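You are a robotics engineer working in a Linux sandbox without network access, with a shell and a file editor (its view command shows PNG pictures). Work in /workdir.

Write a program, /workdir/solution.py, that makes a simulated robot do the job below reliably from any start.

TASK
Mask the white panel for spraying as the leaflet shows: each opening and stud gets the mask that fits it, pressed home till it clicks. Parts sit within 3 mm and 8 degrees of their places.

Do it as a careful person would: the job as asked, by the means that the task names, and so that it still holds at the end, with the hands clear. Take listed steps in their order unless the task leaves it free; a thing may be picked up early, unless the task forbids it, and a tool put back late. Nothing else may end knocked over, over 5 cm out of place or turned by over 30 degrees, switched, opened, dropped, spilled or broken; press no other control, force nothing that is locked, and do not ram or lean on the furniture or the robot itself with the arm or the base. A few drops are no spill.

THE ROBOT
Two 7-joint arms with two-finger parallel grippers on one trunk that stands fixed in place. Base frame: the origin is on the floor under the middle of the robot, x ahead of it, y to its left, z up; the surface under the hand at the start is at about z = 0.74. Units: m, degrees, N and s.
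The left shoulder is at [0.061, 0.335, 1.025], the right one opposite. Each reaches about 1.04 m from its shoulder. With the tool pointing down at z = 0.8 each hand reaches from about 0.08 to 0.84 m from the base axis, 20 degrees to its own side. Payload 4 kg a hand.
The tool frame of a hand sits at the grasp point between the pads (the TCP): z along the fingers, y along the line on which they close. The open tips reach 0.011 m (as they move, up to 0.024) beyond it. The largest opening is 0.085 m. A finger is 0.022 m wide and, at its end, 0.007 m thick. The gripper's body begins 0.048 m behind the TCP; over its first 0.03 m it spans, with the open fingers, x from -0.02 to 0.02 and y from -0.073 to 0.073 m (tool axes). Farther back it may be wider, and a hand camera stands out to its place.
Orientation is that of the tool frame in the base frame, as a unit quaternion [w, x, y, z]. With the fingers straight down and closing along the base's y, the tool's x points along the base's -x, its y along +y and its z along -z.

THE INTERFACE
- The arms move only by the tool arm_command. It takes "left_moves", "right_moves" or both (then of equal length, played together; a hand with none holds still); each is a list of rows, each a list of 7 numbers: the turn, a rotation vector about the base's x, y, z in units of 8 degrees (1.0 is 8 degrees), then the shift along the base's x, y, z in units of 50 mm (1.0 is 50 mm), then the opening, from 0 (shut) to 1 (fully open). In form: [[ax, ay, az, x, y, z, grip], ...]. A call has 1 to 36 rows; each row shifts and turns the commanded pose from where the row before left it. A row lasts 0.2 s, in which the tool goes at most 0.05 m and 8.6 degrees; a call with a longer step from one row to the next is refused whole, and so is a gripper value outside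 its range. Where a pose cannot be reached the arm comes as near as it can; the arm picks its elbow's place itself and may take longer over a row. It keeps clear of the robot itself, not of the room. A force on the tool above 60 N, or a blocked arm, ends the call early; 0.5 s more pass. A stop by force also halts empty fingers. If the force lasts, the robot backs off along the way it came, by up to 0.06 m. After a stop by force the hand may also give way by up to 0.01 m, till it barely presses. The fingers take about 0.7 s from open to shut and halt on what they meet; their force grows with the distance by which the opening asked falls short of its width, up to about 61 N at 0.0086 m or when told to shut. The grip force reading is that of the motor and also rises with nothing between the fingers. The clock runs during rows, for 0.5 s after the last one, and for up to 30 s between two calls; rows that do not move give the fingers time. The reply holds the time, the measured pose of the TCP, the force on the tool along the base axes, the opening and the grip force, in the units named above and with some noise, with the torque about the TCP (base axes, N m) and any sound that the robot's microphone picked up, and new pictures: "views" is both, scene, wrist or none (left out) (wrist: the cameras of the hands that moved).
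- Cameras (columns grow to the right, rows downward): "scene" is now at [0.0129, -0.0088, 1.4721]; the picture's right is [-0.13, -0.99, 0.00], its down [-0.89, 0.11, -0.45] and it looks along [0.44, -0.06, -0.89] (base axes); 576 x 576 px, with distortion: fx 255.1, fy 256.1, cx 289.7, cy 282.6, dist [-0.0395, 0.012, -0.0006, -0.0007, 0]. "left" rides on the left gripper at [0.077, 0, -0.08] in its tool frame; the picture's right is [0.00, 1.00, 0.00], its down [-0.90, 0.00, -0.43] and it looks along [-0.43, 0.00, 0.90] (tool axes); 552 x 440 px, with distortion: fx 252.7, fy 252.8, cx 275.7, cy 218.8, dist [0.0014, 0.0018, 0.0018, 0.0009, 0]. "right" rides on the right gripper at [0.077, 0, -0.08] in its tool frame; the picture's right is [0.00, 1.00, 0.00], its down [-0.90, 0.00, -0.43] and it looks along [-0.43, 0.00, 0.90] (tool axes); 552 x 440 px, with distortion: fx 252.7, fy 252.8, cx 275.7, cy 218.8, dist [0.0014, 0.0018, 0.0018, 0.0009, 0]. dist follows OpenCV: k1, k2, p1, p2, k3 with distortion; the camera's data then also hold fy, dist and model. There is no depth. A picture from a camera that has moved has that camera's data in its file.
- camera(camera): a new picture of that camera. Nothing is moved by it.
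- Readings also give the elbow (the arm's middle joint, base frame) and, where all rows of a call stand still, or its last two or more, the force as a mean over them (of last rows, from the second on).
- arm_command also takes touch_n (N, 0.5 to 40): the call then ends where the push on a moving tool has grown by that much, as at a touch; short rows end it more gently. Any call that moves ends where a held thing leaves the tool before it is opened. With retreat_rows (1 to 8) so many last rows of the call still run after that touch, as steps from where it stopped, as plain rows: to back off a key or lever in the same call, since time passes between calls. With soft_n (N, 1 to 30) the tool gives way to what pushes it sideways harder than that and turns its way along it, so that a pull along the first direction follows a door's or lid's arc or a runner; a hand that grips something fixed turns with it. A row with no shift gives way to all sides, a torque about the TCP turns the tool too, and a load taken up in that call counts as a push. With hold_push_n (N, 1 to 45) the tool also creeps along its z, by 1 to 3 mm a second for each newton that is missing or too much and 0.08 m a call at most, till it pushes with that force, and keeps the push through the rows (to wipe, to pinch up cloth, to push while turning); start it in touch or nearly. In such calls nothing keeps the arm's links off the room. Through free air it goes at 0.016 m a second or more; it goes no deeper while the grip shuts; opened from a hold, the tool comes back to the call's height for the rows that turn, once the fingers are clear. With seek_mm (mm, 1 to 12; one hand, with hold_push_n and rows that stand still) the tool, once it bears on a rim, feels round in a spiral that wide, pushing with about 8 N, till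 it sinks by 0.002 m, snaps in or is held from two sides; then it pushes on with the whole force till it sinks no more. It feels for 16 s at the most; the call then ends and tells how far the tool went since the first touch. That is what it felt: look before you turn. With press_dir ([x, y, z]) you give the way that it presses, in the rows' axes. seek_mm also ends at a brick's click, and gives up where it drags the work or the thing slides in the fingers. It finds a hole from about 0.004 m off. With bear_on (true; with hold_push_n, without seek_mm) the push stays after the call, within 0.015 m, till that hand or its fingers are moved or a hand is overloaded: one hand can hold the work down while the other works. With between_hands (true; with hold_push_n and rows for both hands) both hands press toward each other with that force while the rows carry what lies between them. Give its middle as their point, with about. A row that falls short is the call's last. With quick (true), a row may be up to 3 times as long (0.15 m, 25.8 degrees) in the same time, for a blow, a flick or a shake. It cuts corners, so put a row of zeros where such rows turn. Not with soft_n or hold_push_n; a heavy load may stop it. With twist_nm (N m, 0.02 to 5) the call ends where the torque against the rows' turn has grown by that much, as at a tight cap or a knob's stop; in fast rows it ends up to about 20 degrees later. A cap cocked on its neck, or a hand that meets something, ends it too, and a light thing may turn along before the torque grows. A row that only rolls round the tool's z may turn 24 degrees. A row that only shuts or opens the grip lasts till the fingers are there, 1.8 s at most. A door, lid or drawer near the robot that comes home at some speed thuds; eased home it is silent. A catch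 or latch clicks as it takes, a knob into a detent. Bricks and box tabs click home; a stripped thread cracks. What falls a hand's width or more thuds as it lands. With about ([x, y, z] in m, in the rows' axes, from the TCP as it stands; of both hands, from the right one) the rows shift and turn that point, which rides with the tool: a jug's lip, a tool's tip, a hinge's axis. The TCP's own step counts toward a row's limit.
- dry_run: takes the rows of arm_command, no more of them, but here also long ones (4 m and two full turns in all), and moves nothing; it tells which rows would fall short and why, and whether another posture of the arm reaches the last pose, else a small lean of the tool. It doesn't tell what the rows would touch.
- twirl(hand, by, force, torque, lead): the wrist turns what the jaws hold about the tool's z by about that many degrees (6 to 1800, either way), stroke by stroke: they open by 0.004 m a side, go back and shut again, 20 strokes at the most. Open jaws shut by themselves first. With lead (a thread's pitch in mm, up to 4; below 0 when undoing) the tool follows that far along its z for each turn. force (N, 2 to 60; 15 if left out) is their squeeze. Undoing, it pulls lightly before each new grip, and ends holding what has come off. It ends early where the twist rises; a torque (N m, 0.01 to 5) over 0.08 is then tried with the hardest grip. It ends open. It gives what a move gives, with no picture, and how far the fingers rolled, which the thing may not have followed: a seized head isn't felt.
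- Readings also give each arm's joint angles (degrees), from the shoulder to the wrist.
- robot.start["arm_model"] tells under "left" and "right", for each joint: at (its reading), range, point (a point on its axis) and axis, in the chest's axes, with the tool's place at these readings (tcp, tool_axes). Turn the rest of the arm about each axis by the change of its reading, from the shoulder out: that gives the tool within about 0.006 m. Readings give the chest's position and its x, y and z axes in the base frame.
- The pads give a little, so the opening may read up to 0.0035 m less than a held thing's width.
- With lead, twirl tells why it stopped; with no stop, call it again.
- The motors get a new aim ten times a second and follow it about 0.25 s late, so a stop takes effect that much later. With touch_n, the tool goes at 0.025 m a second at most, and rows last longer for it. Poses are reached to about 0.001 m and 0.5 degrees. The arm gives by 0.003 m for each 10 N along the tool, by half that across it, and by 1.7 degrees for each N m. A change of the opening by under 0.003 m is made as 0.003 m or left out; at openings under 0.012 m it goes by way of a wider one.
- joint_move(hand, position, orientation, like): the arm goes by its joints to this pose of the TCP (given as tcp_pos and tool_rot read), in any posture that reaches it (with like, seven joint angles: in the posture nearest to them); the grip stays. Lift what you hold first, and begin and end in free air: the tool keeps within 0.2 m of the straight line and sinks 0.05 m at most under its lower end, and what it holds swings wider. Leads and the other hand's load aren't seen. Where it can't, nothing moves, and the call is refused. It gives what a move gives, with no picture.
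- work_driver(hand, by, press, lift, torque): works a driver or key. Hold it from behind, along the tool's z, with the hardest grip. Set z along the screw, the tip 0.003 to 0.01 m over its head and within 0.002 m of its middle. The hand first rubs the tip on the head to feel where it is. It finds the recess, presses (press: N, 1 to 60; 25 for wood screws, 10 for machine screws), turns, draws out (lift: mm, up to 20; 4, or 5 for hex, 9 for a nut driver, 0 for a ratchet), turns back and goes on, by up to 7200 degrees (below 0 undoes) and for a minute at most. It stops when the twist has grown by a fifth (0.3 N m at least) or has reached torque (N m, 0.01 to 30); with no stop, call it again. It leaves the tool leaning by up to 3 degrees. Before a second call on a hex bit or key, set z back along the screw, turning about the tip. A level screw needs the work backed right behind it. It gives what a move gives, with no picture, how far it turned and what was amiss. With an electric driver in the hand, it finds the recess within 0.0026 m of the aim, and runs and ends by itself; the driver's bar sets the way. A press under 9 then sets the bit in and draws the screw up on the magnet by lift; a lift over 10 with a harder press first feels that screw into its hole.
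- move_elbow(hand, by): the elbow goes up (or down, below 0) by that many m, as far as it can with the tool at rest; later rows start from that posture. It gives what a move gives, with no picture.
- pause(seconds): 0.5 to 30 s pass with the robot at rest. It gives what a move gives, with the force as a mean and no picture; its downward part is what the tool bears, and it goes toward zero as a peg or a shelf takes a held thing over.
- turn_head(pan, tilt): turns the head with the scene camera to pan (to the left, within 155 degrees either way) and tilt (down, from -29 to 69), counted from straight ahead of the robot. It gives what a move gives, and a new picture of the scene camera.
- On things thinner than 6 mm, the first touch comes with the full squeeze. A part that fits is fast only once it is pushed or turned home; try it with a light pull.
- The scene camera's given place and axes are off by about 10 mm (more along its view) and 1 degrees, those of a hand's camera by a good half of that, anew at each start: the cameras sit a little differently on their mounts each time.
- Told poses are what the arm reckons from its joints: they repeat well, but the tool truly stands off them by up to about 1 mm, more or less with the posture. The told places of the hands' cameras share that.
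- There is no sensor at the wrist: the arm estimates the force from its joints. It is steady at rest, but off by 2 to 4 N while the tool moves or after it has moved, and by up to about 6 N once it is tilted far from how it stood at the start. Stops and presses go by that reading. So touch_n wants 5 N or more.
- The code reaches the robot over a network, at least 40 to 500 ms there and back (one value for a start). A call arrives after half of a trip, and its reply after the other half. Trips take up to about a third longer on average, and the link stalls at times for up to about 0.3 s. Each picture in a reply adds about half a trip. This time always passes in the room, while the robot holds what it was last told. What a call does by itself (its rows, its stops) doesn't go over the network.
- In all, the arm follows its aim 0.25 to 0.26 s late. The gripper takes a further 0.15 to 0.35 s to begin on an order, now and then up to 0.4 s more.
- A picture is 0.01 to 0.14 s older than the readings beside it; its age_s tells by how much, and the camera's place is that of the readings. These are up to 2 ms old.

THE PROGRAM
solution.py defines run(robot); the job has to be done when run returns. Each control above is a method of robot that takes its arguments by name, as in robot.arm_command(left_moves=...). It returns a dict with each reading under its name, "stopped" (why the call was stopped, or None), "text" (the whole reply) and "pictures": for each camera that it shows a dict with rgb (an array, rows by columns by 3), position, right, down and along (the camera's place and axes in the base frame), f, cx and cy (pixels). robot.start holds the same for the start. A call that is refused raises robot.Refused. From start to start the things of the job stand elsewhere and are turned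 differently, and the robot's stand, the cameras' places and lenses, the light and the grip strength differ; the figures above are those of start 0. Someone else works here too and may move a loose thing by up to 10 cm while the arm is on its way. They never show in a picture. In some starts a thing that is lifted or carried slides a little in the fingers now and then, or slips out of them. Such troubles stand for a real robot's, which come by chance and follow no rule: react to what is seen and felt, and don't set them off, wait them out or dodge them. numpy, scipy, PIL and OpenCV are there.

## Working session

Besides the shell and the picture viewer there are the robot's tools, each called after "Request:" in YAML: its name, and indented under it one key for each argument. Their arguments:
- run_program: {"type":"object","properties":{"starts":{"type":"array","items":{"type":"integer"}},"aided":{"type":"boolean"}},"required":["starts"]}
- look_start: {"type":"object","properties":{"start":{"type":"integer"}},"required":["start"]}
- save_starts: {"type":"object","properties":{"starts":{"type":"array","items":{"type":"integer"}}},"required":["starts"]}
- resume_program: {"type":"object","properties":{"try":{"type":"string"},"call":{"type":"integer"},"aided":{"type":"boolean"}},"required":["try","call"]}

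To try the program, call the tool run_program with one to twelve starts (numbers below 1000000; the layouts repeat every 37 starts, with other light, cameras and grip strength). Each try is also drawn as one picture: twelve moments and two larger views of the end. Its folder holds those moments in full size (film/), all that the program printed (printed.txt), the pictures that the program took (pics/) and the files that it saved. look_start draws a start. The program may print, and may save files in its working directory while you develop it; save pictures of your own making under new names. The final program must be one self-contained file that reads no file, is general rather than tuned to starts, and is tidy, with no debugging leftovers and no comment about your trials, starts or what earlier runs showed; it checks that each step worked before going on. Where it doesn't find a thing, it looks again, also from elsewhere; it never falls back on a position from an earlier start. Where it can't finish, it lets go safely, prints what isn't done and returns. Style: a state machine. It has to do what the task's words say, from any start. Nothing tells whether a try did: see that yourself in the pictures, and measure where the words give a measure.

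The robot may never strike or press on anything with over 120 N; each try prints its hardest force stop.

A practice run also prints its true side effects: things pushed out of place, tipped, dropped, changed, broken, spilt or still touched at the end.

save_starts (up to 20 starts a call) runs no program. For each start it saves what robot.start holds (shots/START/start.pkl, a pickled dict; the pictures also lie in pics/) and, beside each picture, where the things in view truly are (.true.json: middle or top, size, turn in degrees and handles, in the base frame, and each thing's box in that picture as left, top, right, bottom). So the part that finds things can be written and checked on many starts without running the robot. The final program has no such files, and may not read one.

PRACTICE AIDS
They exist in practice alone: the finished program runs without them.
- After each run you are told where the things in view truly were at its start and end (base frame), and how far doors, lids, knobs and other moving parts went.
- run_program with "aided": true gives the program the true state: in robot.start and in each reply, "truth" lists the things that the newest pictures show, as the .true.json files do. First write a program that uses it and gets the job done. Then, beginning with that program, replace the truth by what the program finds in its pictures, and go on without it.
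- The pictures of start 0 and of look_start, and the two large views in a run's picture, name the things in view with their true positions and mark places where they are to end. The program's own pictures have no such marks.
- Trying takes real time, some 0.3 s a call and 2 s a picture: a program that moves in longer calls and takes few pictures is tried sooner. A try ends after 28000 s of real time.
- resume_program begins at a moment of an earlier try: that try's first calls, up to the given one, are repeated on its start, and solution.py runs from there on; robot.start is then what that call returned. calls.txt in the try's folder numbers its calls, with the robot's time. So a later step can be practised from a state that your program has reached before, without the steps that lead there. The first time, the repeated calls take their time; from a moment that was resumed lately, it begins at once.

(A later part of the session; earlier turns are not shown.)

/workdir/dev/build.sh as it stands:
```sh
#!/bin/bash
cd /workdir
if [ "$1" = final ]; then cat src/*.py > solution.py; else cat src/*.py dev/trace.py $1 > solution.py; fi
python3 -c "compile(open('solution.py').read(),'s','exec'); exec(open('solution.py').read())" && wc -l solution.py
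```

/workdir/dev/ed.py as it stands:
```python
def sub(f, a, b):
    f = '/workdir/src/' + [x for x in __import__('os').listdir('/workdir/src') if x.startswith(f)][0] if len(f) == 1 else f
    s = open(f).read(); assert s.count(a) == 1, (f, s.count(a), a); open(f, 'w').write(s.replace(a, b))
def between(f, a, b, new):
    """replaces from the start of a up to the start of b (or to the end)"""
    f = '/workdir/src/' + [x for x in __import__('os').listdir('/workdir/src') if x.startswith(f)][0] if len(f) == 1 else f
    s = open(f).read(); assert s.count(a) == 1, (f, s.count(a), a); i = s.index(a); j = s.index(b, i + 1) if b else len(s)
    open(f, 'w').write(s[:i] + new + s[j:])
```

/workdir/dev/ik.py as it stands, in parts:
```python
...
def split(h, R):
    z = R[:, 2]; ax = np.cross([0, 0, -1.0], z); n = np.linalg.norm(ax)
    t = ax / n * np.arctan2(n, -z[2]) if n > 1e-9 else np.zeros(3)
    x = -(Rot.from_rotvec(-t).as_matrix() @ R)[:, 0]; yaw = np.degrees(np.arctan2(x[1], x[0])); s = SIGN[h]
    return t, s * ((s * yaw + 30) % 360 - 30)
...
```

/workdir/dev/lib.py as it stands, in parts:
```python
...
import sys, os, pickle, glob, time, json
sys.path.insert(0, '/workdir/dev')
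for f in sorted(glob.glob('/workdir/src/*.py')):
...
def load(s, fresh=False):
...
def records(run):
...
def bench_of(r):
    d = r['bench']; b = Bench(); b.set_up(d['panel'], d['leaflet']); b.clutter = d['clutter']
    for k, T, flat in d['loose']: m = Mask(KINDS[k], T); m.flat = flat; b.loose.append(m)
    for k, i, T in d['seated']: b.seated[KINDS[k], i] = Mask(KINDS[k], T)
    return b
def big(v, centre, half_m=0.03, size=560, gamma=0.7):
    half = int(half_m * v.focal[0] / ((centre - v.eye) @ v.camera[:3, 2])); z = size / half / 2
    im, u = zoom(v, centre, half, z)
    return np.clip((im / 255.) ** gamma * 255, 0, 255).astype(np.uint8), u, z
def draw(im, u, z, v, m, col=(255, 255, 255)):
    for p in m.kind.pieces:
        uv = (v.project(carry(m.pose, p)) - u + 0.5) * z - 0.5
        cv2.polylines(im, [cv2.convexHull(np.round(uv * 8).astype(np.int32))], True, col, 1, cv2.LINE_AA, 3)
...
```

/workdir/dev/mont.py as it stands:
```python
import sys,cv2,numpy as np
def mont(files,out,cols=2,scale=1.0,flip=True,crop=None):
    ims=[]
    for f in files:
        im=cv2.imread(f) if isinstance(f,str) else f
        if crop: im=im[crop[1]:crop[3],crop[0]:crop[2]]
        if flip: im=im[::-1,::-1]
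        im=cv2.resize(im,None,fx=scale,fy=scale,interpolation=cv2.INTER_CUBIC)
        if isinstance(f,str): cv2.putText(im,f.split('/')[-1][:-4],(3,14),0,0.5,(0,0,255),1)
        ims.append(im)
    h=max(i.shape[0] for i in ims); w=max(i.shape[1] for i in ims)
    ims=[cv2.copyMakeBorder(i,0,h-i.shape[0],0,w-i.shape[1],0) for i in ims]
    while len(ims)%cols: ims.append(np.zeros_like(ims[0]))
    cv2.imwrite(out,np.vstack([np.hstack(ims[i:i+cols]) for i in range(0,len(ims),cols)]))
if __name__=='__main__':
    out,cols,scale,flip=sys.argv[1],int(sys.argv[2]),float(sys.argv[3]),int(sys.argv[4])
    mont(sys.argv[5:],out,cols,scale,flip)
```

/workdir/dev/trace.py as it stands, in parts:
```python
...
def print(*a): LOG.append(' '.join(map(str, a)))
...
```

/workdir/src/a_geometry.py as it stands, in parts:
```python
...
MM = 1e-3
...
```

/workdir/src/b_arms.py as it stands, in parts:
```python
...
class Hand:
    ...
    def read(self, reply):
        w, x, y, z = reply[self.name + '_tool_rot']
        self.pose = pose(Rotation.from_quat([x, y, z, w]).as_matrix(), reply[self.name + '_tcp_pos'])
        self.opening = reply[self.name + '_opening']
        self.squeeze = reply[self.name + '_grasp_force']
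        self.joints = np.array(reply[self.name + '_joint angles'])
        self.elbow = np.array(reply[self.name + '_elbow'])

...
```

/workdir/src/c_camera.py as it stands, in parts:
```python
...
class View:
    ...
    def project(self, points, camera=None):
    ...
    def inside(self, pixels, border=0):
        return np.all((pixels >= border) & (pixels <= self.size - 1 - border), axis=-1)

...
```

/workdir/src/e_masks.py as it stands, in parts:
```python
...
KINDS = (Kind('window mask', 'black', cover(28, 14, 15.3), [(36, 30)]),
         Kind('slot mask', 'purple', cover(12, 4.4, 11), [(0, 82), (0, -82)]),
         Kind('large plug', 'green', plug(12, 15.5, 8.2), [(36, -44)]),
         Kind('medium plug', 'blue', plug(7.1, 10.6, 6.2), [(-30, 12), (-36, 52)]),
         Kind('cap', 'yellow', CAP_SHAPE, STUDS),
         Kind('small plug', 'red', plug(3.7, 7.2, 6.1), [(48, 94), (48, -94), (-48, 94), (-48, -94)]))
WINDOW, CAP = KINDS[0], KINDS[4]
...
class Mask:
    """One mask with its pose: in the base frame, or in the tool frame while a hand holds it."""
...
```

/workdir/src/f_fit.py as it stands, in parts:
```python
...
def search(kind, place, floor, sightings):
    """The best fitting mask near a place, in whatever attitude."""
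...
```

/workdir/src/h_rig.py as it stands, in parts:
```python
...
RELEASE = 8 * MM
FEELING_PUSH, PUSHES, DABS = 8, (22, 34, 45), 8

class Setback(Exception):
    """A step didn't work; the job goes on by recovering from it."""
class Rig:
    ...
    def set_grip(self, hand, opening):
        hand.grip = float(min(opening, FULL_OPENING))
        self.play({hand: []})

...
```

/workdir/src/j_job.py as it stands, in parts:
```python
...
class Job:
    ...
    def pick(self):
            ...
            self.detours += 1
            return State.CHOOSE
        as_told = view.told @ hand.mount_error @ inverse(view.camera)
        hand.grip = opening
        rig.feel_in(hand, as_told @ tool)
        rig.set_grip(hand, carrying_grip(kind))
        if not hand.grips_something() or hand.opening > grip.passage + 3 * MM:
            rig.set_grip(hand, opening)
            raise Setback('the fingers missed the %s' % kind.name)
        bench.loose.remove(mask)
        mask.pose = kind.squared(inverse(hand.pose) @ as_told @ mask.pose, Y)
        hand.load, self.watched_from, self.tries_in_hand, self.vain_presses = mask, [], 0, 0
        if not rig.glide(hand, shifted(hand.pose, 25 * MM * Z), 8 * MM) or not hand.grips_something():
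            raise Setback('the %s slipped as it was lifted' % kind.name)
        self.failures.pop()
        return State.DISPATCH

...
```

```bash
cd /workdir && sed -n '468,482p' runs/031_start42/calls.txt | cut -c1-400; ls runs/031_start42/pics | tail -60 | tr '\n' ' '; python3 dev/odd.py 030 | cut -c1-260 | sed -n '/start42/,/forces/p'
```

```text
468 907.6 s arm_command
469 909.5 s arm_command
470 911.1 s arm_command
471 911.1 s camera
472 915.9 s arm_command
473 916.0 s camera
474 917.5 s arm_command
475 918.6 s arm_command
476 919.7 s arm_command
477 922.1 s arm_command
478 923.6 s arm_command
479 924.7 s arm_command
480 925.6 s arm_command
481 928.4 s move_elbow
482 929.7 s arm_command
461_left.json 461_left.png 474_left.json 474_left.png 477_left.json 477_left.png 488_left.json 488_left.png 498_left.json 498_left.png 499_right.json 499_right.png 508_right.json 508_right.png 509_left.json 509_left.png 521_left.json 521_left.png 523_left.json 523_left.png 534_left.json 534_left.png 535_right.json 535_right.png 537_left.json 537_left.png 538_right.json 538_right.png 540_left.json 540_left.png 541_right.json 541_right.png 543_left.json 543_left.png 544_right.json 544_right.png 546_left.json 546_left.png 547_right.json 547_right.png 549_left.json 549_left.png 551_right.json 551_right.png 554_left.json 554_left.png 562_left.json 562_left.png 563_right.json 563_right.png 572_right.json 572_right.png 573_left.json 573_left.png 586_left.json 586_left.png 588_left.json 588_left.png 590_right.json 590_right.png == 030_start42 END calls 543 sim 1017 real 939 seated 13
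[0 0s] LOCATE 
    found b0.93 p0.89 p0.87 g0.94 b0.88 b0.89 y0.88 y0.83 y0.90 r0.85 r0.87 r0.89 r0.88 panel [575.4  -0.3]
[28 43s] SEAT left open 11.8 pitch 0
    text: left hand out of reach, approached as far as the arm can: row 8 (row 8: joint 1 at its end (1 is at the shoulder); short by 0.04 m and 6.0 degrees)
    UNFLIP left [ 32.  -6.  49. 122.   5.  62. 111.]
[189 377s] HAND_OVER left open 20.1 pitch 101
[332 659s] SEAT right open 10.3 pitch 0
    press 8:12.4[-0.3,0.9] 9(-0,-1) o12.5 | 8:0.9[1.0,-0.8] 10(-0,1) o12.5 | 22:-0.8[1.6,-0.7] 24(-2,-1) o12.5 | 34:-2.0[0.9,-0.6] 37(-4,-1) o12.5* | 3:-2.1[1.1,-0.4] 5(1,2) o12.5*
[477 906s] PICK red [ 91 206   7] tilt 92 left cost 3.2 lean 16 pitch 84 w 15 gap 2.5 MOVE 
    stopped: stopped in row 3 (left hand): the force on the tool passed its limit at 60 N (the readings are from after the stop); the commanded pose is now the mea
pick: the small plug slipped as it was lifted
[485 920s] RECOVER left open 0.0 pitch 84
[487 922s] SURVEY 
    found r0.80 panel [575.4  -0.3]
forces 22 34 22 34 22 22 22 22 34 8 22 8 22 | moves 5
```

```bash
cd /workdir && cat > /tmp/a.py <<'E'
import sys; sys.path.insert(0,'dev')
from lib import *
J=pickle.load(open('runs/031_start42/joints.pkl','rb'))
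for c,st,r in J:
    if 471<=c<=482: print(c,st,np.array(r['left_tcp_pos']),r['left_contact_force'],r['left_torque'],r['left_opening'],r['left_grasp_force'])
R=records('031_start42'); ims=[]
for r in R:
    if r['call']==471:
        m=Mask(KINDS[r['mask'][0]],r['mask'][1]); v=r['views'][0]
        print(m.pose, m.middle, [o for o in r['truth'] if 'small' in o['name']])
        im,u,z=big(v,m.middle,0.045,600); draw(im,u,z,v,m); ims.append(im)
        b=bench_of(r); print(b.foot)
for r in R:
    if r['call']==482:
        for v in r['views']:
            if v.hand.name=='left' and v.inside(v.project(m.middle),10):
                im,u,z=big(v,m.middle,0.08,600); draw(im,u,z,v,m); ims.append(im)
mont(ims[:3],'/tmp/m.png',3,1,flip=False)
E
python3 /tmp/a.py
```

```text
472 pick [0.6516 0.1959 0.833 ] [-1.2, -0.7, 1.0] [0.17, -0.07, -0.07] 0.0239 0.0
474 pick [0.6604 0.1993 0.8041] [-0.9, 0.5, 1.2] [-0.09, -0.05, -0.1] 0.0239 0.0
475 pick [0.6595 0.1995 0.8046] [-0.3, 1.0, 0.3] [-0.05, 0.0, -0.14] 0.0239 0.2
476 pick [0.6603 0.1994 0.8043] [-0.8, 0.7, 0.9] [0.02, 0.02, -0.12] 0.0239 0.0
477 pick [0.669  0.2016 0.7707] [-0.9, 0.8, 1.4] [-0.08, -0.05, -0.18] 0.0239 0.0
478 pick [0.6699 0.2019 0.7713] [1.5, 1.1, 2.1] [-0.02, 0.01, -0.13] 0.0133 51.8
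479 pick [0.6691 0.204  0.7776] [-1.2, 1.1, -0.8] [-0.24, -0.08, -0.14] 0.0 41.7
480 recover [0.6696 0.2047 0.7772] [-1.4, 1.5, -0.3] [-0.28, -0.13, -0.16] 0.0 41.8
481 recover [0.6699 0.2046 0.7774] [-1.0, 0.5, 1.5] [-0.05, -0.03, -0.1] 0.0 41.5
482 recover [0.6697 0.2048 0.795 ] [-1.2, -0.2, 0.4] [0.04, -0.03, -0.12] 0.0 41.6
[[-0.1816 -0.7461 -0.6406  0.6717]
 [-0.1863 -0.6135  0.7674  0.2001]
 [-0.9656  0.2587 -0.0276  0.7471]
 [ 0.      0.      0.      1.    ]] [0.6669 0.2058 0.7468] [{'name': 'small masking plug', 'centre': [0.527, 0.094, 0.79], 'size': [0.014, 0.014, 0.033], 'yaw': 163.0, 'tilt': 0, 'foot_top_z': [0.773, 0.806]}, {'name': 'small masking plug', 'centre': [0.527, -0.094, 0.79], 'size': [0.014, 0.014, 0.033], 'yaw': -41.0, 'tilt': 0, 'foot_top_z': [0.773, 0.806]}, {'name': 'small masking plug', 'centre': [0.623, -0.094, 0.79], 'size': [0.014, 0.014, 0.033], 'yaw': 152.0, 'tilt': 0, 'foot_top_z': [0.773, 0.806]}, {'name': 'small masking plug', 'centre': [0.689, 0.267, 0.747], 'size': [0.014, 0.014, 0.033], 'yaw': 75.0, 'tilt': 92, 'foot_top_z': [0.736, 0.758]}]
[[ 1.      0.0029  0.      0.5753]
 [-0.0029  1.      0.     -0.0002]
 [ 0.      0.      1.      0.7395]
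 [ 0.      0.      0.      1.    ]]
```

View /tmp/m.png

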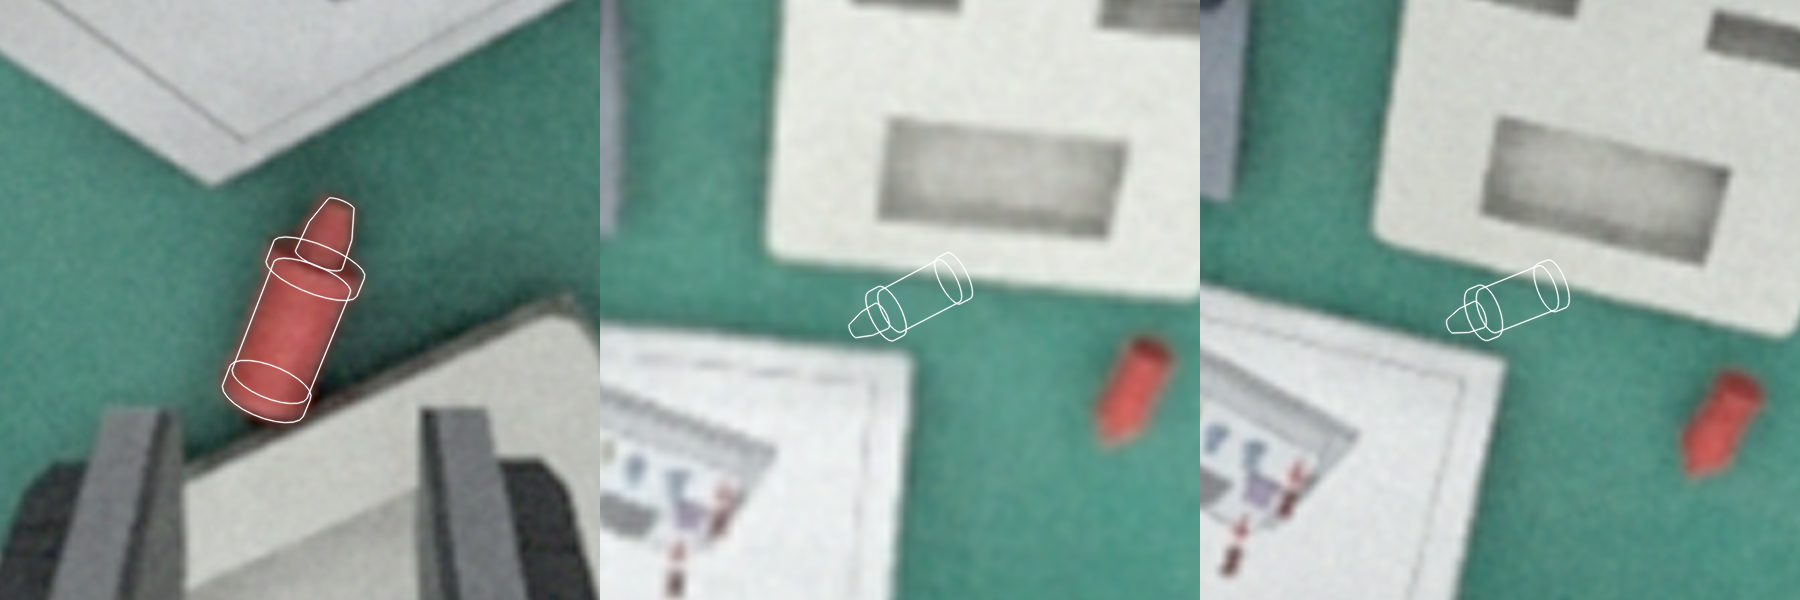

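```bash
cd /workdir && cat > solution.py <<'E'
import numpy as np
def run(robot):
    keys = ('left_tcp_pos', 'left_contact_force', 'left_torque', 'left_opening', 'left_grasp_force')
    print([robot.start[k] for k in keys])
    for i in range(14):
        r = robot.arm_command(left_moves=[[0, 0, 0, 0, 0, 0.02, 0]] + [[0] * 7] * 2, views='wrist' if i % 2 == 0 else 'none')
        print(i, [r[k] for k in keys], r['stopped'], [l for l in r['text'].splitlines() if l.startswith('heard')])
E
sed -n '/^\[216 /,/^\[420 /p' runs/031_start88/log.txt | cut -c1-520 | head -60
```

```text
[216 489s] PICK yellow [-123  -53    7] tilt 90 right cost 1.5 lean 0 pitch 90 w 13 gap 4.0 hollow 0.93
    reg 80 [ 2.6  0.  -0.2  1.8 -1.6  0.6]
    fit 0.91 d [ 0.2  0.1 -0. ] 0.5deg terr [-0.  -0.6  0.2] -0
    hollow -0.32
[225 512s] HAND_OVER right open 9.2 pitch 90
    fit 0.90 d [-0.   1.7  1.7] 0.3deg terr [-0.3  0.7  1.2] 2
    fit 0.89 d [-0.   1.5  2. ] 5.0deg terr [-0.3  0.5  1.4] -3
[235 532s] SEAT left open 9.5 pitch 10
    reg 147 [ 0.2 -0.5 -0.3 -0.9  0.9  0.5]
    reg 162 [ 1.2  0.3 -1.3 -3.4  0.6 -0.8]
    fit 0.91 d [-0.4 -0.4 -2.4] 1.5deg terr [-0.5  0.5 -1.1] -1
    press 8:12.7[0.6,0.6] 7(0,2) o9.5 | 8:13.2[-0.3,-1.4] 7(-1,1) o9.5 | 8:12.9[-0.7,-0.5] 7(1,1) o9.5 | 8:13.3[1.7,-1.2] 7(0,1) o9.5 | 8:13.0[0.2,2.0] 6(1,1) o9.5 | 8:13.1[-1.2,0.3] 6(0,1) o9.5 | 8:12.9[2.3,-0.2] 7(-1,2) o9.5 | 8:12.9[-2.1,1.5] 6(-1,2) o9.5 | 8:13.0[-1.3,-1.1] 7(-1,1) o9.5 | 3:13.0[-1.1,-1.2] 2(1,-1) o9.5
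seat: the cap didn't go in
[287 620s] RECOVER left open 9.5 pitch 171
[289 623s] HAND_OVER left open 9.5 pitch 171
    fit 0.89 d [-0.4 -1.6 -0.6] 0.6deg terr [-0.9 -2.9 -0.1] -18
    fit 0.90 d [-0.5 -2.8 -0.9] 2.5deg terr [-1.1 -4.1 -0.4] -15
[299 643s] SEAT right open 9.2 pitch 10
    reg 151 [-0.7 -0.6 -0.6 -3.3  1.5  1.1]
    reg 207 [-2.2 -0.9 -0.  -0.9 -1.4  0.5]
    fit 0.82 d [ 0.3 -0.3 -0.8] 0.5deg terr [ 0.  -0.9  1. ] -177
    fit 0.83 d [-0.2 -0.  -0.7] 5.3deg terr [-0.5 -0.6  1.1] -173
    press 8:14.7[0.6,0.1] 8(-2,-1) o12.0 | 8:15.0[-0.6,-0.2] 9(-4,-1) o12.0 | 8:15.1[-0.5,2.7] 9(-2,-0) o12.0 | 8:14.8[0.6,-1.2] 8(-3,0) o12.0 | 8:14.9[-1.5,1.6] 8(-3,0) o12.0 | 8:14.6[1.9,1.2] 7(-0,0) o12.0 | 8:14.7[-1.1,-1.0] 9(-1,1) o12.0 | 8:14.5[2.4,-0.4] 9(-3,-1) o12.0 | 8:14.6[-1.1,-0.0] 8(-2,0) o12.0 | 3:14.7[-0.6,0.1] 4(-1,0) o12.0
seat: the cap didn't go in
[353 740s] RECOVER right open 12.0 pitch 171
[356 746s] HAND_OVER right open 12.0 pitch 171
    fit 0.87 d [ 0.2 -0.6  2.1] 1.4deg terr [ 0.1 -0.8  0.6] 1
    fit 0.89 d [-0.   2.4  0. ] 7.5deg terr [-0.1  2.1 -1.4] -5
[366 774s] SEAT left open 12.5 pitch 10
    reg 161 [-0.1 -0.3 -0.1 -0.8  1.3  1. ]
    reg 150 [ 0.6 -0.2 -1.4 -4.4  1.3 -2.2]
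    fit 0.92 d [-2.1 -0.7  0.6] 0.6deg terr [-0.2 -0.3 -0.7] -1
    press 8:-0.1[0.2,-0.6] 9(-1,1) o12.5 | 22:-1.4[-0.0,-0.4] 23(-4,2) o12.5* | 3:-1.5[0.3,-0.6] 3(0,-1) o12.5*
    fit 0.81 d [ 0.1  0.1 -0.9] 0.0deg terr [-0.4  0.2 -1.9] 0
[384 808s] PICK yellow [-151 -165    7] tilt 90 right cost 1.7 lean 0 pitch 90 w 13 gap 4.0 hollow 0.45
    reg 36 [ 1.9 -0.2  0.5  1.4  3.2 -0.1]
    fit 0.92 d [-0.1 -0.1  0. ] 0.2deg terr [-0.4 -0.2  0.2] -0
    hollow 0.93
[392 825s] HAND_OVER right open 9.5 pitch 90
    fit 0.88 d [-0.   1.9  0.1] 0.3deg terr [-0.2  0.8  0.7] 2
    fit 0.88 d [-0.   1.1  1.3] 11.1deg terr [-0.2  0.1  1.9] -9
[402 845s] SEAT left open 9.5 pitch 10
    reg 161 [-0.  -1.5 -0.2 -1.5  1.6  0.1]
    reg 191 [ 2.1 -0.1 -1.3 -4.7 -0.9 -0.2]
    fit 0.92 d [ 0.3  0.  -2.2] 0.8deg terr [ 0.1  0.7 -0.3] 0
    press 8:13.1[0.8,-1.4] 8(-1,2) o9.5 | 8:1.2[-0.2,0.7] 3(1,-1) o12.5 | 22:-0.0[-0.0,0.4] 23(-0,2) o12.5* | 3:-0.1[0.2,0.2] 2(2,-0) o12.5*
    fit 0.84 d [ 0.2  0.3 -0.2] 0.4deg terr [-0.3  0.4 -1.1] 0
[424 889s] PICK yellow [  -5 -199   16] tilt 172 right cost 2.1 lean 12 pitch 160 w 13 gap 4.0 hollow 0.89
    reg 102 [ 0.  -1.7 -2.  -1.8 -0.7 -1.2]
    fit 0.85 d [-0.5 -0.6 -0.3] 0.4deg terr [-0.8 -0.7 -0.5] -7
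    hollow 1.47
[432 908s] HAND_OVER right open 12.0 pitch 160
    fit 0.87 d [-1.9  0.1  1.7] 2.0deg terr [-1.2  0.5  0.2] -2
    fit 0.90 d [-2.4 -1.   2.2] 10.4deg terr [-1.7 -0.7  0.8] 3
[442 927s] SEAT left open 12.7 pitch 10
    reg 138 [-0.1 -1.8 -0.7 -2.3  1.1  0.2]
    reg 146 [ 0.8 -0.2 -1.4 -4.1 -0.2 -1.1]
    fit 0.91 d [-0.3  0.1 -2.4] 1.5deg terr [-0.8  0.3 -1.4] -3
    press 8:0.7[0.3,-0.1] 8(-1,1) o12.7 | 22:-0.6[-0.1,0.8] 23(-3,4) o12.5* | 3:-0.6[0.3,0.6] 4(-0,1) o12.5*
    fit 0.83 d [ 0.   0.3 -0.2] 0.4deg terr [-0.5  0.5 -1.2] 0
```

Request:
resume_program:
  try: "031_start42"
  call: 478
  aided: true

```text
start 42: the program ran to its end; ended at 940 s after 14 calls; force stops 1, the hardest at 60 N; side effects: none; picture: runs/032_start42/film.png
truly, at the start (base frame, m): window mask middle [0.486, 0.332, 0.755], turned 39.0 degrees; slot mask middle [0.403, 0.103, 0.748], turned 110.0 degrees; slot mask middle [0.713, 0.323, 0.748], turned 171.0 degrees; large masking plug middle [0.434, -0.267, 0.757], turned -130.0 degrees; medium masking plug middle [0.481, 0.052, 0.749], turned -57.0 degrees; medium masking plug middle [0.427, -0.102, 0.749], turned 30.0 degrees; masking cap middle [0.612, -0.148, 0.746], turned -81.0 degrees; masking cap middle [0.455, -0.021, 0.746], turned 180.0 degrees; masking cap middle [0.537, -0.158, 0.746], turned 0.0 degrees; small masking plug middle [0.479, 0.111, 0.747], turned 121.0 degrees; small masking plug middle [0.483, -0.031, 0.747], turned 137.0 degrees; small masking plug middle [0.387, 0.197, 0.747], turned -133.0 degrees; small masking plug middle [0.666, 0.207, 0.747], turned 52.0 degrees; sample cover middle [0.485, 0.46, 0.755], turned 0.0 degrees; brown mailer right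 inner wall middle [0.365, 0.543, 0.741], turned to 0.0 degrees (shut 90.0, open 0.0); brown mailer right wall top middle [0.365, 0.575, 0.741], turned to 0.0 degrees (shut 90.0, open 0.0)
truly, at the end (base frame, m): window mask middle [0.611, 0.03, 0.79], turned 90.0 degrees; slot mask middle [0.575, -0.082, 0.79], turned -91.0 degrees; slot mask middle [0.575, 0.082, 0.79], turned -90.0 degrees; large masking plug middle [0.611, -0.044, 0.79], turned 23.0 degrees; medium masking plug middle [0.539, 0.052, 0.79], turned -52.0 degrees; medium masking plug middle [0.545, 0.012, 0.79], turned 42.0 degrees; masking cap middle [0.529, -0.024, 0.794], turned 82.0 degrees; masking cap middle [0.567, -0.038, 0.794], turned 128.0 degrees; masking cap middle [0.529, -0.058, 0.794], turned 128.0 degrees; small masking plug middle [0.527, 0.094, 0.79], turned 163.0 degrees; small masking plug middle [0.527, -0.094, 0.79], turned -41.0 degrees; small masking plug middle [0.623, -0.094, 0.79], turned 152.0 degrees; small masking plug middle [0.682, 0.23, 0.747], turned -123.0 degrees; retaining ring middle [0.49, -0.41, 0.748], turned 90.0 degrees; leaflet middle [0.784, 0.0, 0.873], turned -90.0 degrees; air cap middle [0.49, -0.49, 0.758], turned -90.0 degrees
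truly, parts that move: brown mailer right inner wall turns from 90 (shut) to 0 (open) degrees: 0 at the start, 0 to 0 on the way, 0 at the end; brown mailer right wall top turns from 90 (shut) to 0 (open) degrees: 0 at the start, 0 to 0 on the way, 0 at the end
[[0.6699, 0.202, 0.7713], [1.5, 1.1, 2.1], [-0.02, 0.01, -0.13], 0.0133, 51.1]
0 [[0.6698, 0.202, 0.7714], [2.3, 1.9, 0.9], [-0.09, -0.1, -0.22], 0.0133, 51.3] None []
1 [[0.6698, 0.202, 0.7715], [3.1, 0.9, -0.7], [-0.13, -0.12, -0.21], 0.0133, 52.0] None []
2 [[0.6698, 0.2019, 0.7717], [3.5, 0.9, -2.3], [-0.14, -0.17, -0.22], 0.0133, 52.2] None []
3 [[0.6694, 0.2021, 0.7729], [3.6, 1.0, -2.8], [-0.18, -0.26, -0.16], 0.0133, 52.0] None []
4 [[0.6692, 0.2017, 0.7759], [-1.5, 0.5, 0.1], [-0.08, -0.11, -0.17], 0.0, 41.6] stopped in row 3 (left hand): the force on the tool passed its limit at 60 N (the readings are from after the stop); the commanded pose is now the measured one []
5 [[0.6698, 0.202, 0.777], [-1.0, 0.4, -0.2], [0.05, -0.09, -0.15], 0.0, 41.3] None []
6 [[0.6698, 0.202, 0.7778], [-1.0, 0.7, -0.5], [-0.01, -0.07, -0.18], 0.0, 41.6] None []
7 [[0.6697, 0.2021, 0.7791], [-1.1, 0.7, -0.6], [0.05, -0.1, -0.18], 0.0, 41.6] None []
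8 [[0.6697, 0.2019, 0.78], [-0.9, 0.7, -0.5], [-0.08, -0.07, -0.2], 0.0, 42.3] None []
9 [[0.6698, 0.2019, 0.7813], [-0.7, 0.6, -0.9], [0.0, 0.01, -0.15], 0.0, 41.7] None []
10 [[0.67, 0.2019, 0.7823], [-0.7, 0.1, -0.7], [-0.01, -0.03, -0.17], 0.0, 41.5] None []
11 [[0.6699, 0.2018, 0.7835], [-1.0, 0.6, -0.5], [-0.08, -0.09, -0.14], 0.0, 41.6] None []
12 [[0.6697, 0.202, 0.7843], [-0.9, 0.6, -0.4], [-0.01, -0.04, -0.17], 0.0, 41.9] None []
13 [[0.6701, 0.2019, 0.7853], [-0.8, 0.9, -0.8], [0.03, -0.06, -0.2], 0.0, 41.9] None []
```

```bash
cd /workdir && cat > /tmp/a.py <<'E'
import glob,re,collections
st=collections.defaultdict(list)
for f in sorted(glob.glob('runs/02[3-9]_*/log.txt')+glob.glob('runs/03[01]_*/log.txt')):
    kind=None
    L=open(f).read().splitlines()
    for i,l in enumerate(L):
        m=re.search(r'PICK (\w+)',l)
        if m: kind=m.group(1)
        if 'SEAT' in l: op=l
        if l.startswith('    press') and kind=='yellow':
            parts=l.split('|'); n=sum(1 for p in parts if re.search(r' 8:',' '+p.strip().replace('press ','')))
            o=float(re.search(r' o([\d.]+)',parts[0]).group(1))
            fail="didn't go in" in L[i+1]
            st[round(o)].append('F' if fail else n)
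for k in sorted(st): print(k,st[k])
E
python3 /tmp/a.py; grep -h "didn't go in\|slipped\|missed\|not where\|met something\|doesn't" runs/02[5-9]_*/log.txt runs/03[01]_*/log.txt | sort | uniq -c | sort -rn; grep -c MOVE runs/02[5-9]_*/log.txt runs/03[01]_*/log.txt | tr '\n' ' '
cat > solution.py <<'E'
import numpy as np
def run(robot):
    keys = ('left_tcp_pos', 'left_contact_force', 'left_torque', 'left_opening', 'left_grasp_force')
    print([robot.start[k] for k in keys])
    g = (robot.start['left_opening'] - 0.002) / 0.085
    r = robot.arm_command(left_moves=[[0, 0, 0, 0, 0, 0, g]] * 2)
    print([r[k] for k in keys])
    r = robot.arm_command(left_moves=[[0, 0, 0, 0, 0, 0.125, g]] * 4 + [[0] * 6 + [g]] * 2, views='wrist')
    print([r[k] for k in keys], r['stopped'], [l for l in r['text'].splitlines() if l.startswith('heard')])
E
```

```text
10 [7, 2, 'F', 2]
11 [2]
12 [3, 1, 1, 1, 1, 1, 1, 1, 1, 1, 1, 1, 1, 1, 1, 1, 1, 1, 1, 1, 1, 1, 2, 1, 1, 2, 1, 1, 1, 1, 1, 1, 1, 1, 1, 1, 1, 1, 'F', 1, 1, 1]
13 [1, 1, 1, 1, 1, 1, 1, 1, 1, 1, 1, 1, 1, 1, 1, 1, 1, 1, 1, 1, 1, 1, 1, 1, 1, 1, 1]
      5 seat: the cap doesn't show between the fingers
      4 seat: the small plug doesn't show between the fingers
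      3 pick: the small plug slipped as it was lifted
      3 pick: the fingers missed the medium plug
      3 pick: the fingers met something on their way in
      2 seat: the cap didn't go in
      2 press: the medium plug doesn't click home
      2 pick: the small plug is not where it was
      2 pick: the medium plug slipped as it was lifted
      2 pick: the fingers missed the cap
      1 pick: the slot mask is not where it was
      1 pick: the large plug is not where it was
      1 pick: the fingers missed the small plug
      1 pick: the cap slipped as it was lifted
      1 hand over: the second hand missed the cap
runs/025_start15/log.txt:5 runs/025_start16/log.txt:2 runs/025_start18/log.txt:3 runs/025_start19/log.txt:5 runs/025_start4/log.txt:3 runs/025_start8/log.txt:5 runs/026_start0/log.txt:2 runs/026_start10/log.txt:2 runs/026_start13/log.txt:5 runs/026_start17/log.txt:0 runs/026_start2/log.txt:3 runs/026_start3/log.txt:4 runs/026_start9/log.txt:2 runs/030_start125/log.txt:1 runs/030_start165/log.txt:4 runs/030_start17/log.txt:4 runs/030_start37/log.txt:3 runs/030_start42/log.txt:6 runs/030_start43/log.txt:3 runs/030_start51/log.txt:2 runs/030_start81/log.txt:5 runs/031_start42/log.txt:7 runs/031_start46/log.txt:4 runs/031_start88/log.txt:4 runs/031_start91/log.txt:5 
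```

Request:
resume_program:
  try: "031_start42"
  call: 478
  aided: true

```text
start 42: the program ran to its end; ended at 926 s after 2 calls; force stops 0; side effects: mk screw is still touched; picture: runs/033_start42/film.png
truly, at the start (base frame, m): window mask middle [0.486, 0.332, 0.755], turned 39.0 degrees; slot mask middle [0.403, 0.103, 0.748], turned 110.0 degrees; slot mask middle [0.713, 0.323, 0.748], turned 171.0 degrees; large masking plug middle [0.434, -0.267, 0.757], turned -130.0 degrees; medium masking plug middle [0.481, 0.052, 0.749], turned -57.0 degrees; medium masking plug middle [0.427, -0.102, 0.749], turned 30.0 degrees; masking cap middle [0.612, -0.148, 0.746], turned -81.0 degrees; masking cap middle [0.455, -0.021, 0.746], turned 180.0 degrees; masking cap middle [0.537, -0.158, 0.746], turned 0.0 degrees; small masking plug middle [0.479, 0.111, 0.747], turned 121.0 degrees; small masking plug middle [0.483, -0.031, 0.747], turned 137.0 degrees; small masking plug middle [0.387, 0.197, 0.747], turned -133.0 degrees; small masking plug middle [0.666, 0.207, 0.747], turned 52.0 degrees; sample cover middle [0.485, 0.46, 0.755], turned 0.0 degrees; brown mailer right inner wall middle [0.365, 0.543, 0.741], turned to 0.0 degrees (shut 90.0, open 0.0); brown mailer right wall top middle [0.365, 0.575, 0.741], turned to 0.0 degrees (shut 90.0, open 0.0)
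truly, at the end (base frame, m): window mask middle [0.611, 0.03, 0.79], turned 90.0 degrees; slot mask middle [0.575, -0.082, 0.79], turned -91.0 degrees; slot mask middle [0.575, 0.082, 0.79], turned -90.0 degrees; large masking plug middle [0.611, -0.044, 0.79], turned 23.0 degrees; medium masking plug middle [0.539, 0.052, 0.79], turned -52.0 degrees; medium masking plug middle [0.545, 0.012, 0.79], turned 42.0 degrees; masking cap middle [0.529, -0.024, 0.794], turned 82.0 degrees; masking cap middle [0.567, -0.038, 0.794], turned 128.0 degrees; masking cap middle [0.529, -0.058, 0.794], turned 128.0 degrees; small masking plug middle [0.527, 0.094, 0.79], turned 163.0 degrees; small masking plug middle [0.527, -0.094, 0.79], turned -41.0 degrees; small masking plug middle [0.623, -0.094, 0.79], turned 152.0 degrees; small masking plug middle [0.668, 0.208, 0.768], turned 90.0 degrees; leaflet middle [0.784, 0.0, 0.873], turned -90.0 degrees; retaining ring middle [0.49, -0.41, 0.748], turned 90.0 degrees; air cap middle [0.49, -0.49, 0.758], turned -90.0 degrees
truly, parts that move: brown mailer right inner wall turns from 90 (shut) to 0 (open) degrees: 0 at the start, 0 to 0 on the way, 0 at the end; brown mailer right wall top turns from 90 (shut) to 0 (open) degrees: 0 at the start, 0 to 0 on the way, 0 at the end
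[[0.6699, 0.202, 0.7713], [1.5, 1.1, 2.1], [-0.02, 0.01, -0.13], 0.0133, 51.1]
[[0.6699, 0.2019, 0.7714], [1.4, 1.8, 2.3], [-0.09, -0.09, -0.14], 0.0137, 10.2]
[[0.6695, 0.2012, 0.7952], [-1.3, 1.0, -0.7], [-0.13, -0.15, -0.17], 0.0133, 8.8] None []
```

```bash
cd /workdir && cat > solution.py <<'E'
import numpy as np
def run(robot):
    keys = ('left_tcp_pos', 'left_contact_force', 'left_torque', 'left_opening', 'left_grasp_force')
    print([robot.start[k] for k in keys])
    g = (robot.start['left_opening'] - 0.003) / 0.085
    r = robot.arm_command(left_moves=[[0, 0, 0, 0, 0, 0, g]] * 2)
    print([r[k] for k in keys])
    r = robot.arm_command(left_moves=[[0, 0, 0, 0, 0, 0.125, g]] * 4 + [[0] * 6 + [g]] * 2, views='wrist')
    print([r[k] for k in keys], r['stopped'], [l for l in r['text'].splitlines() if l.startswith('heard')])
    r = robot.arm_command(left_moves=[[0, 0, 0, 0, 0, 0.5, g]] * 2 + [[0, 0, 0.9, -0.9, -0.3, 0, g]] * 4 + [[0] * 6 + [g]] * 2, views='wrist')
    print([r[k] for k in keys], r['stopped'], [l for l in r['text'].splitlines() if l.startswith('heard')])
E
cat > /tmp/a.py <<'E'
import pickle
J=pickle.load(open('runs/031_start88/joints.pkl','rb'))
for c,st,r in J:
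    if 220<=c<=246 or 296<=c<=310: print(c,st,r['left_tcp_pos'],r['left_opening'],r['left_grasp_force'],'|',r['right_opening'],r['right_grasp_force'])
E
python3 /tmp/a.py; sed -n '236,246p' runs/031_start88/calls.txt
```

```text
220 pick [0.3998, 0.3995, 0.9598] 0.0208 0.2 | 0.0208 0.1
221 pick [0.3998, 0.3995, 0.9598] 0.0208 0.1 | 0.0208 0.0
222 pick [0.3999, 0.3995, 0.9597] 0.0208 0.0 | 0.0208 0.0
223 pick [0.3999, 0.3995, 0.9598] 0.0208 0.1 | 0.0208 0.1
224 pick [0.3999, 0.3995, 0.9598] 0.0208 0.1 | 0.0092 27.2
225 pick [0.3999, 0.3995, 0.9597] 0.0208 0.0 | 0.0092 27.7
226 hand_over [0.5248, -0.0237, 0.9043] 0.0208 0.1 | 0.0092 28.1
229 hand_over [0.5245, -0.0467, 0.8883] 0.0208 0.1 | 0.0092 28.0
230 hand_over [0.5243, -0.0466, 0.889] 0.0208 0.0 | 0.0092 28.0
231 hand_over [0.5244, -0.0466, 0.8889] 0.0208 0.1 | 0.0092 27.6
232 hand_over [0.5242, -0.0722, 0.8653] 0.0208 0.1 | 0.0092 28.6
233 hand_over [0.5238, -0.0722, 0.8656] 0.0088 30.5 | 0.0085 23.5
234 hand_over [0.524, -0.0723, 0.8656] 0.0095 33.8 | 0.0175 0.0
235 hand_over [0.524, -0.0723, 0.8656] 0.0095 33.5 | 0.0175 0.1
236 seat [0.524, -0.0722, 0.8656] 0.0095 33.5 | 0.0175 0.0
237 seat [0.5777, -0.1287, 0.8588] 0.0095 33.8 | 0.0848 0.1
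240 seat [0.5751, -0.1255, 0.8506] 0.0095 33.1 | 0.0848 0.1
241 seat [0.5763, -0.126, 0.8508] 0.0095 33.6 | 0.0848 0.0
242 seat [0.5763, -0.126, 0.8509] 0.0095 33.7 | 0.0848 0.1
243 seat [0.5767, -0.1255, 0.8351] 0.0095 33.5 | 0.0848 0.1
244 seat [0.5767, -0.1254, 0.8349] 0.0095 33.3 | 0.0848 0.1
245 seat [0.5759, -0.1255, 0.8353] 0.0095 33.5 | 0.0848 0.0
246 seat [0.5768, -0.1251, 0.8317] 0.0095 34.2 | 0.0848 0.0
296 hand_over [0.5262, -0.0843, 0.8801] 0.0095 33.4 | 0.0213 0.1
297 hand_over [0.5257, -0.0844, 0.8802] 0.0088 29.7 | 0.0085 29.6
298 hand_over [0.5258, -0.0843, 0.8802] 0.0175 0.0 | 0.0092 33.2
299 hand_over [0.5249, -0.0196, 0.8796] 0.0175 0.0 | 0.0092 33.5
300 seat [0.4005, 0.4003, 0.9608] 0.0853 0.2 | 0.0092 32.8
301 seat [0.5147, -0.1657, 0.8044] 0.0853 0.1 | 0.0092 32.8
302 seat [0.5148, -0.1656, 0.8044] 0.0853 0.0 | 0.0092 33.1
305 seat [0.5147, -0.1657, 0.8044] 0.0853 0.0 | 0.0092 33.1
306 seat [0.5147, -0.1657, 0.8044] 0.0853 0.1 | 0.0092 33.1
307 seat [0.5147, -0.1656, 0.8044] 0.0853 0.0 | 0.0092 33.3
308 seat [0.5147, -0.1657, 0.8044] 0.0853 0.0 | 0.0092 33.5
309 seat [0.5147, -0.1657, 0.8044] 0.0853 0.0 | 0.0092 33.0
310 seat [0.5147, -0.1657, 0.8044] 0.0853 0.1 | 0.0092 33.1
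236 535.0 s move_elbow
237 542.4 s arm_command
238 542.6 s camera
239 543.0 s camera
240 544.5 s arm_command
241 545.9 s arm_command
242 547.3 s arm_command
243 548.6 s arm_command
244 549.9 s arm_command
245 551.3 s arm_command
246 553.8 s arm_command
```

Request:
resume_program:
  try: "031_start42"
  call: 478
  aided: true

```text
start 42: the program ran to its end; ended at 929 s after 3 calls; force stops 0; side effects: mk screw is still touched; picture: runs/034_start42/film.png
truly, at the start (base frame, m): window mask middle [0.486, 0.332, 0.755], turned 39.0 degrees; slot mask middle [0.403, 0.103, 0.748], turned 110.0 degrees; slot mask middle [0.713, 0.323, 0.748], turned 171.0 degrees; large masking plug middle [0.434, -0.267, 0.757], turned -130.0 degrees; medium masking plug middle [0.481, 0.052, 0.749], turned -57.0 degrees; medium masking plug middle [0.427, -0.102, 0.749], turned 30.0 degrees; masking cap middle [0.612, -0.148, 0.746], turned -81.0 degrees; masking cap middle [0.455, -0.021, 0.746], turned 180.0 degrees; masking cap middle [0.537, -0.158, 0.746], turned 0.0 degrees; small masking plug middle [0.479, 0.111, 0.747], turned 121.0 degrees; small masking plug middle [0.483, -0.031, 0.747], turned 137.0 degrees; small masking plug middle [0.387, 0.197, 0.747], turned -133.0 degrees; small masking plug middle [0.666, 0.207, 0.747], turned 52.0 degrees; sample cover middle [0.485, 0.46, 0.755], turned 0.0 degrees; brown mailer right inner wall middle [0.365, 0.543, 0.741], turned to 0.0 degrees (shut 90.0, open 0.0); brown mailer right wall top middle [0.365, 0.575, 0.741], turned to 0.0 degrees (shut 90.0, open 0.0)
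truly, at the end (base frame, m): window mask middle [0.611, 0.03, 0.79], turned 90.0 degrees; slot mask middle [0.575, 0.082, 0.79], turned -90.0 degrees; medium masking plug middle [0.539, 0.052, 0.79], turned -52.0 degrees; medium masking plug middle [0.545, 0.012, 0.79], turned 42.0 degrees; small masking plug middle [0.527, 0.094, 0.79], turned 163.0 degrees; small masking plug middle [0.484, 0.147, 0.818], turned 119.0 degrees; retaining ring middle [0.49, -0.41, 0.748], turned 90.0 degrees; air cap middle [0.49, -0.49, 0.758], turned -90.0 degrees; clogged nozzle middle [0.6, -0.437, 0.762], turned 90.0 degrees; new nozzle middle [0.6, -0.483, 0.762], turned 90.0 degrees; leaflet middle [0.784, 0.0, 0.873], turned -90.0 degrees; sample cover middle [0.485, 0.46, 0.755], turned 0.0 degrees; brown mailer right inner wall middle [0.365, 0.543, 0.741], turned to 0.0 degrees (shut 90.0, open 0.0)
truly, parts that move: brown mailer right inner wall turns from 90 (shut) to 0 (open) degrees: 0 at the start, 0 to 0 on the way, 0 at the end; brown mailer right wall top turns from 90 (shut) to 0 (open) degrees: 0 at the start, 0 to 0 on the way, 0 at the end
[[0.6699, 0.202, 0.7713], [1.5, 1.1, 2.1], [-0.02, 0.01, -0.13], 0.0133, 51.1]
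[[0.6699, 0.2019, 0.7714], [1.4, 1.8, 2.3], [-0.09, -0.08, -0.14], 0.0137, 14.2]
[[0.6689, 0.2013, 0.795], [-0.7, 1.1, -0.6], [-0.12, -0.07, -0.16], 0.0129, 10.4] None []
[[0.4883, 0.1418, 0.8456], [-1.1, 1.4, 0.4], [-0.07, -0.03, -0.19], 0.0129, 10.2] None []
```

```bash
cd /workdir && cat > solution.py <<'E'
import numpy as np
def run(robot):
    keys = ('left_tcp_pos', 'left_contact_force', 'left_opening', 'left_grasp_force')
    print([robot.start[k] for k in keys])
    g = 0.0092 / 0.085
    r = robot.arm_command(left_moves=[[0, 0, 0, 0, 0, 0, g]] * 2)
    print([r[k] for k in keys], [l for l in r['text'].splitlines()][-3:])
    r = robot.arm_command(left_moves=[[0, 0, 0, 0, 0, 0, g]] * 4)
    print([r[k] for k in keys])
    for i in range(2):
        r = robot.arm_command(left_moves=[[0] * 6 + [g]] * 9, hold_push_n=8, press_dir=[0, 0, -1])
        print([r[k] for k in keys], r['stopped'], [l for l in r['text'].splitlines() if l.startswith('heard')])
E
```

```text
(no output)
```

Request:
resume_program:
  try: "031_start88"
  call: 245
  aided: true

```text
start 88: the program ran to its end; ended at 560 s after 4 calls; force stops 0; side effects: mk stud is still touched; picture: runs/035_start88/film.png
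truly, at the start (base frame, m): window mask middle [0.67, 0.125, 0.762], turned -90.0 degrees; slot mask middle [0.495, -0.002, 0.748], turned 116.0 degrees; slot mask middle [0.443, -0.007, 0.748], turned -94.0 degrees; large masking plug middle [0.724, -0.43, 0.757], turned -179.0 degrees; medium masking plug middle [0.706, -0.262, 0.749], turned 178.0 degrees; medium masking plug middle [0.45, -0.219, 0.749], turned -134.0 degrees; masking cap middle [0.62, -0.299, 0.755], turned -3.0 degrees; masking cap middle [0.502, -0.152, 0.746], turned 15.0 degrees; masking cap middle [0.474, -0.265, 0.746], turned -74.0 degrees; small masking plug middle [0.453, 0.153, 0.747], turned -37.0 degrees; small masking plug middle [0.528, -0.131, 0.747], turned -150.0 degrees; small masking plug middle [0.464, 0.231, 0.747], turned -64.0 degrees; small masking plug middle [0.514, -0.208, 0.747], turned 2.0 degrees; retaining ring middle [0.54, -0.51, 0.748], turned 90.0 degrees; clogged nozzle middle [0.65, -0.537, 0.762], turned 90.0 degrees; air cap middle [0.54, -0.59, 0.758], turned -90.0 degrees
truly, at the end (base frame, m): window mask middle [0.661, -0.07, 0.79], turned -90.0 degrees; slot mask middle [0.625, -0.182, 0.79], turned -90.0 degrees; slot mask middle [0.625, -0.018, 0.79], turned -90.0 degrees; large masking plug middle [0.661, -0.144, 0.79], turned -14.0 degrees; medium masking plug middle [0.595, -0.088, 0.79], turned -135.0 degrees; medium masking plug middle [0.589, -0.048, 0.79], turned 135.0 degrees; masking cap middle [0.62, -0.299, 0.755], turned -3.0 degrees; masking cap middle [0.572, -0.129, 0.801], turned 19.0 degrees; masking cap middle [0.474, -0.265, 0.746], turned -74.0 degrees; small masking plug middle [0.453, 0.153, 0.747], turned -37.0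 degrees; small masking plug middle [0.528, -0.131, 0.747], turned -150.0 degrees; small masking plug middle [0.464, 0.231, 0.747], turned -64.0 degrees; small masking plug middle [0.514, -0.208, 0.747], turned 2.0 degrees; leaflet middle [0.834, -0.1, 0.873], turned -90.0 degrees; retaining ring middle [0.54, -0.51, 0.748], turned 90.0 degrees; air cap middle [0.54, -0.59, 0.758], turned -90.0 degrees
truly, parts that move: brown mailer right inner wall turns from 90 (shut) to 0 (open) degrees: 0 at the start, 0 to 0 on the way, 0 at the end; brown mailer right wall top turns from 90 (shut) to 0 (open) degrees: 0 at the start, 0 to 0 on the way, 0 at the end; brown mailer right outer wall turns from 90 (shut) to 0 (open) degrees: -0 at the start, -0 to -0 on the way, -0 at the end
[[0.5759, -0.1255, 0.8352], [-1.1, 0.4, 1.1], 0.0095, 33.8]
[[0.5758, -0.126, 0.8352], [-0.7, 0.0, 1.5], 0.0095, 0.7] ['chest position: [-0.0002, 0.0, 1.0247]', 'chest axes: [[1.0, 0.0, 0.0], [0.0, 1.0, 0.0], [0.0, 0.0, 1.0]]', 'head pan, tilt: [-8.0, 49.7]']
[[0.5758, -0.1259, 0.8352], [-0.7, -0.1, 1.8], 0.0095, 1.1]
[[0.5753, -0.1278, 0.834], [-3.4, -0.1, 7.6], 0.0105, 2.6] None []
[[0.5744, -0.1286, 0.8329], [-2.8, -2.2, 7.5], 0.0105, 3.0] None []
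```

```bash
cd /workdir && python3 - <<'E'
import sys; sys.path.insert(0,'/workdir/dev')
from ed import *
sub('h', "FEELING_PUSH, PUSHES, DABS = 8, (22, 34, 45), 8", "FEELING_PUSH, PUSHES, DABS = 8, (22, 34, 45), 12")
sub('j', """            raise Setback('the fingers missed the %s' % kind.name)
        bench.loose.remove(mask)
""", """            raise Setback('the fingers missed the %s' % kind.name)
        if self.only_to_move and kind is not CAP:
            # The full squeeze can shoot a mask out of a shallow pinch.
            rig.set_grip(hand, hand.opening - 3 * MM)
        bench.loose.remove(mask)
""")
E
dev/build.sh
```

```text
2277 solution.py
```

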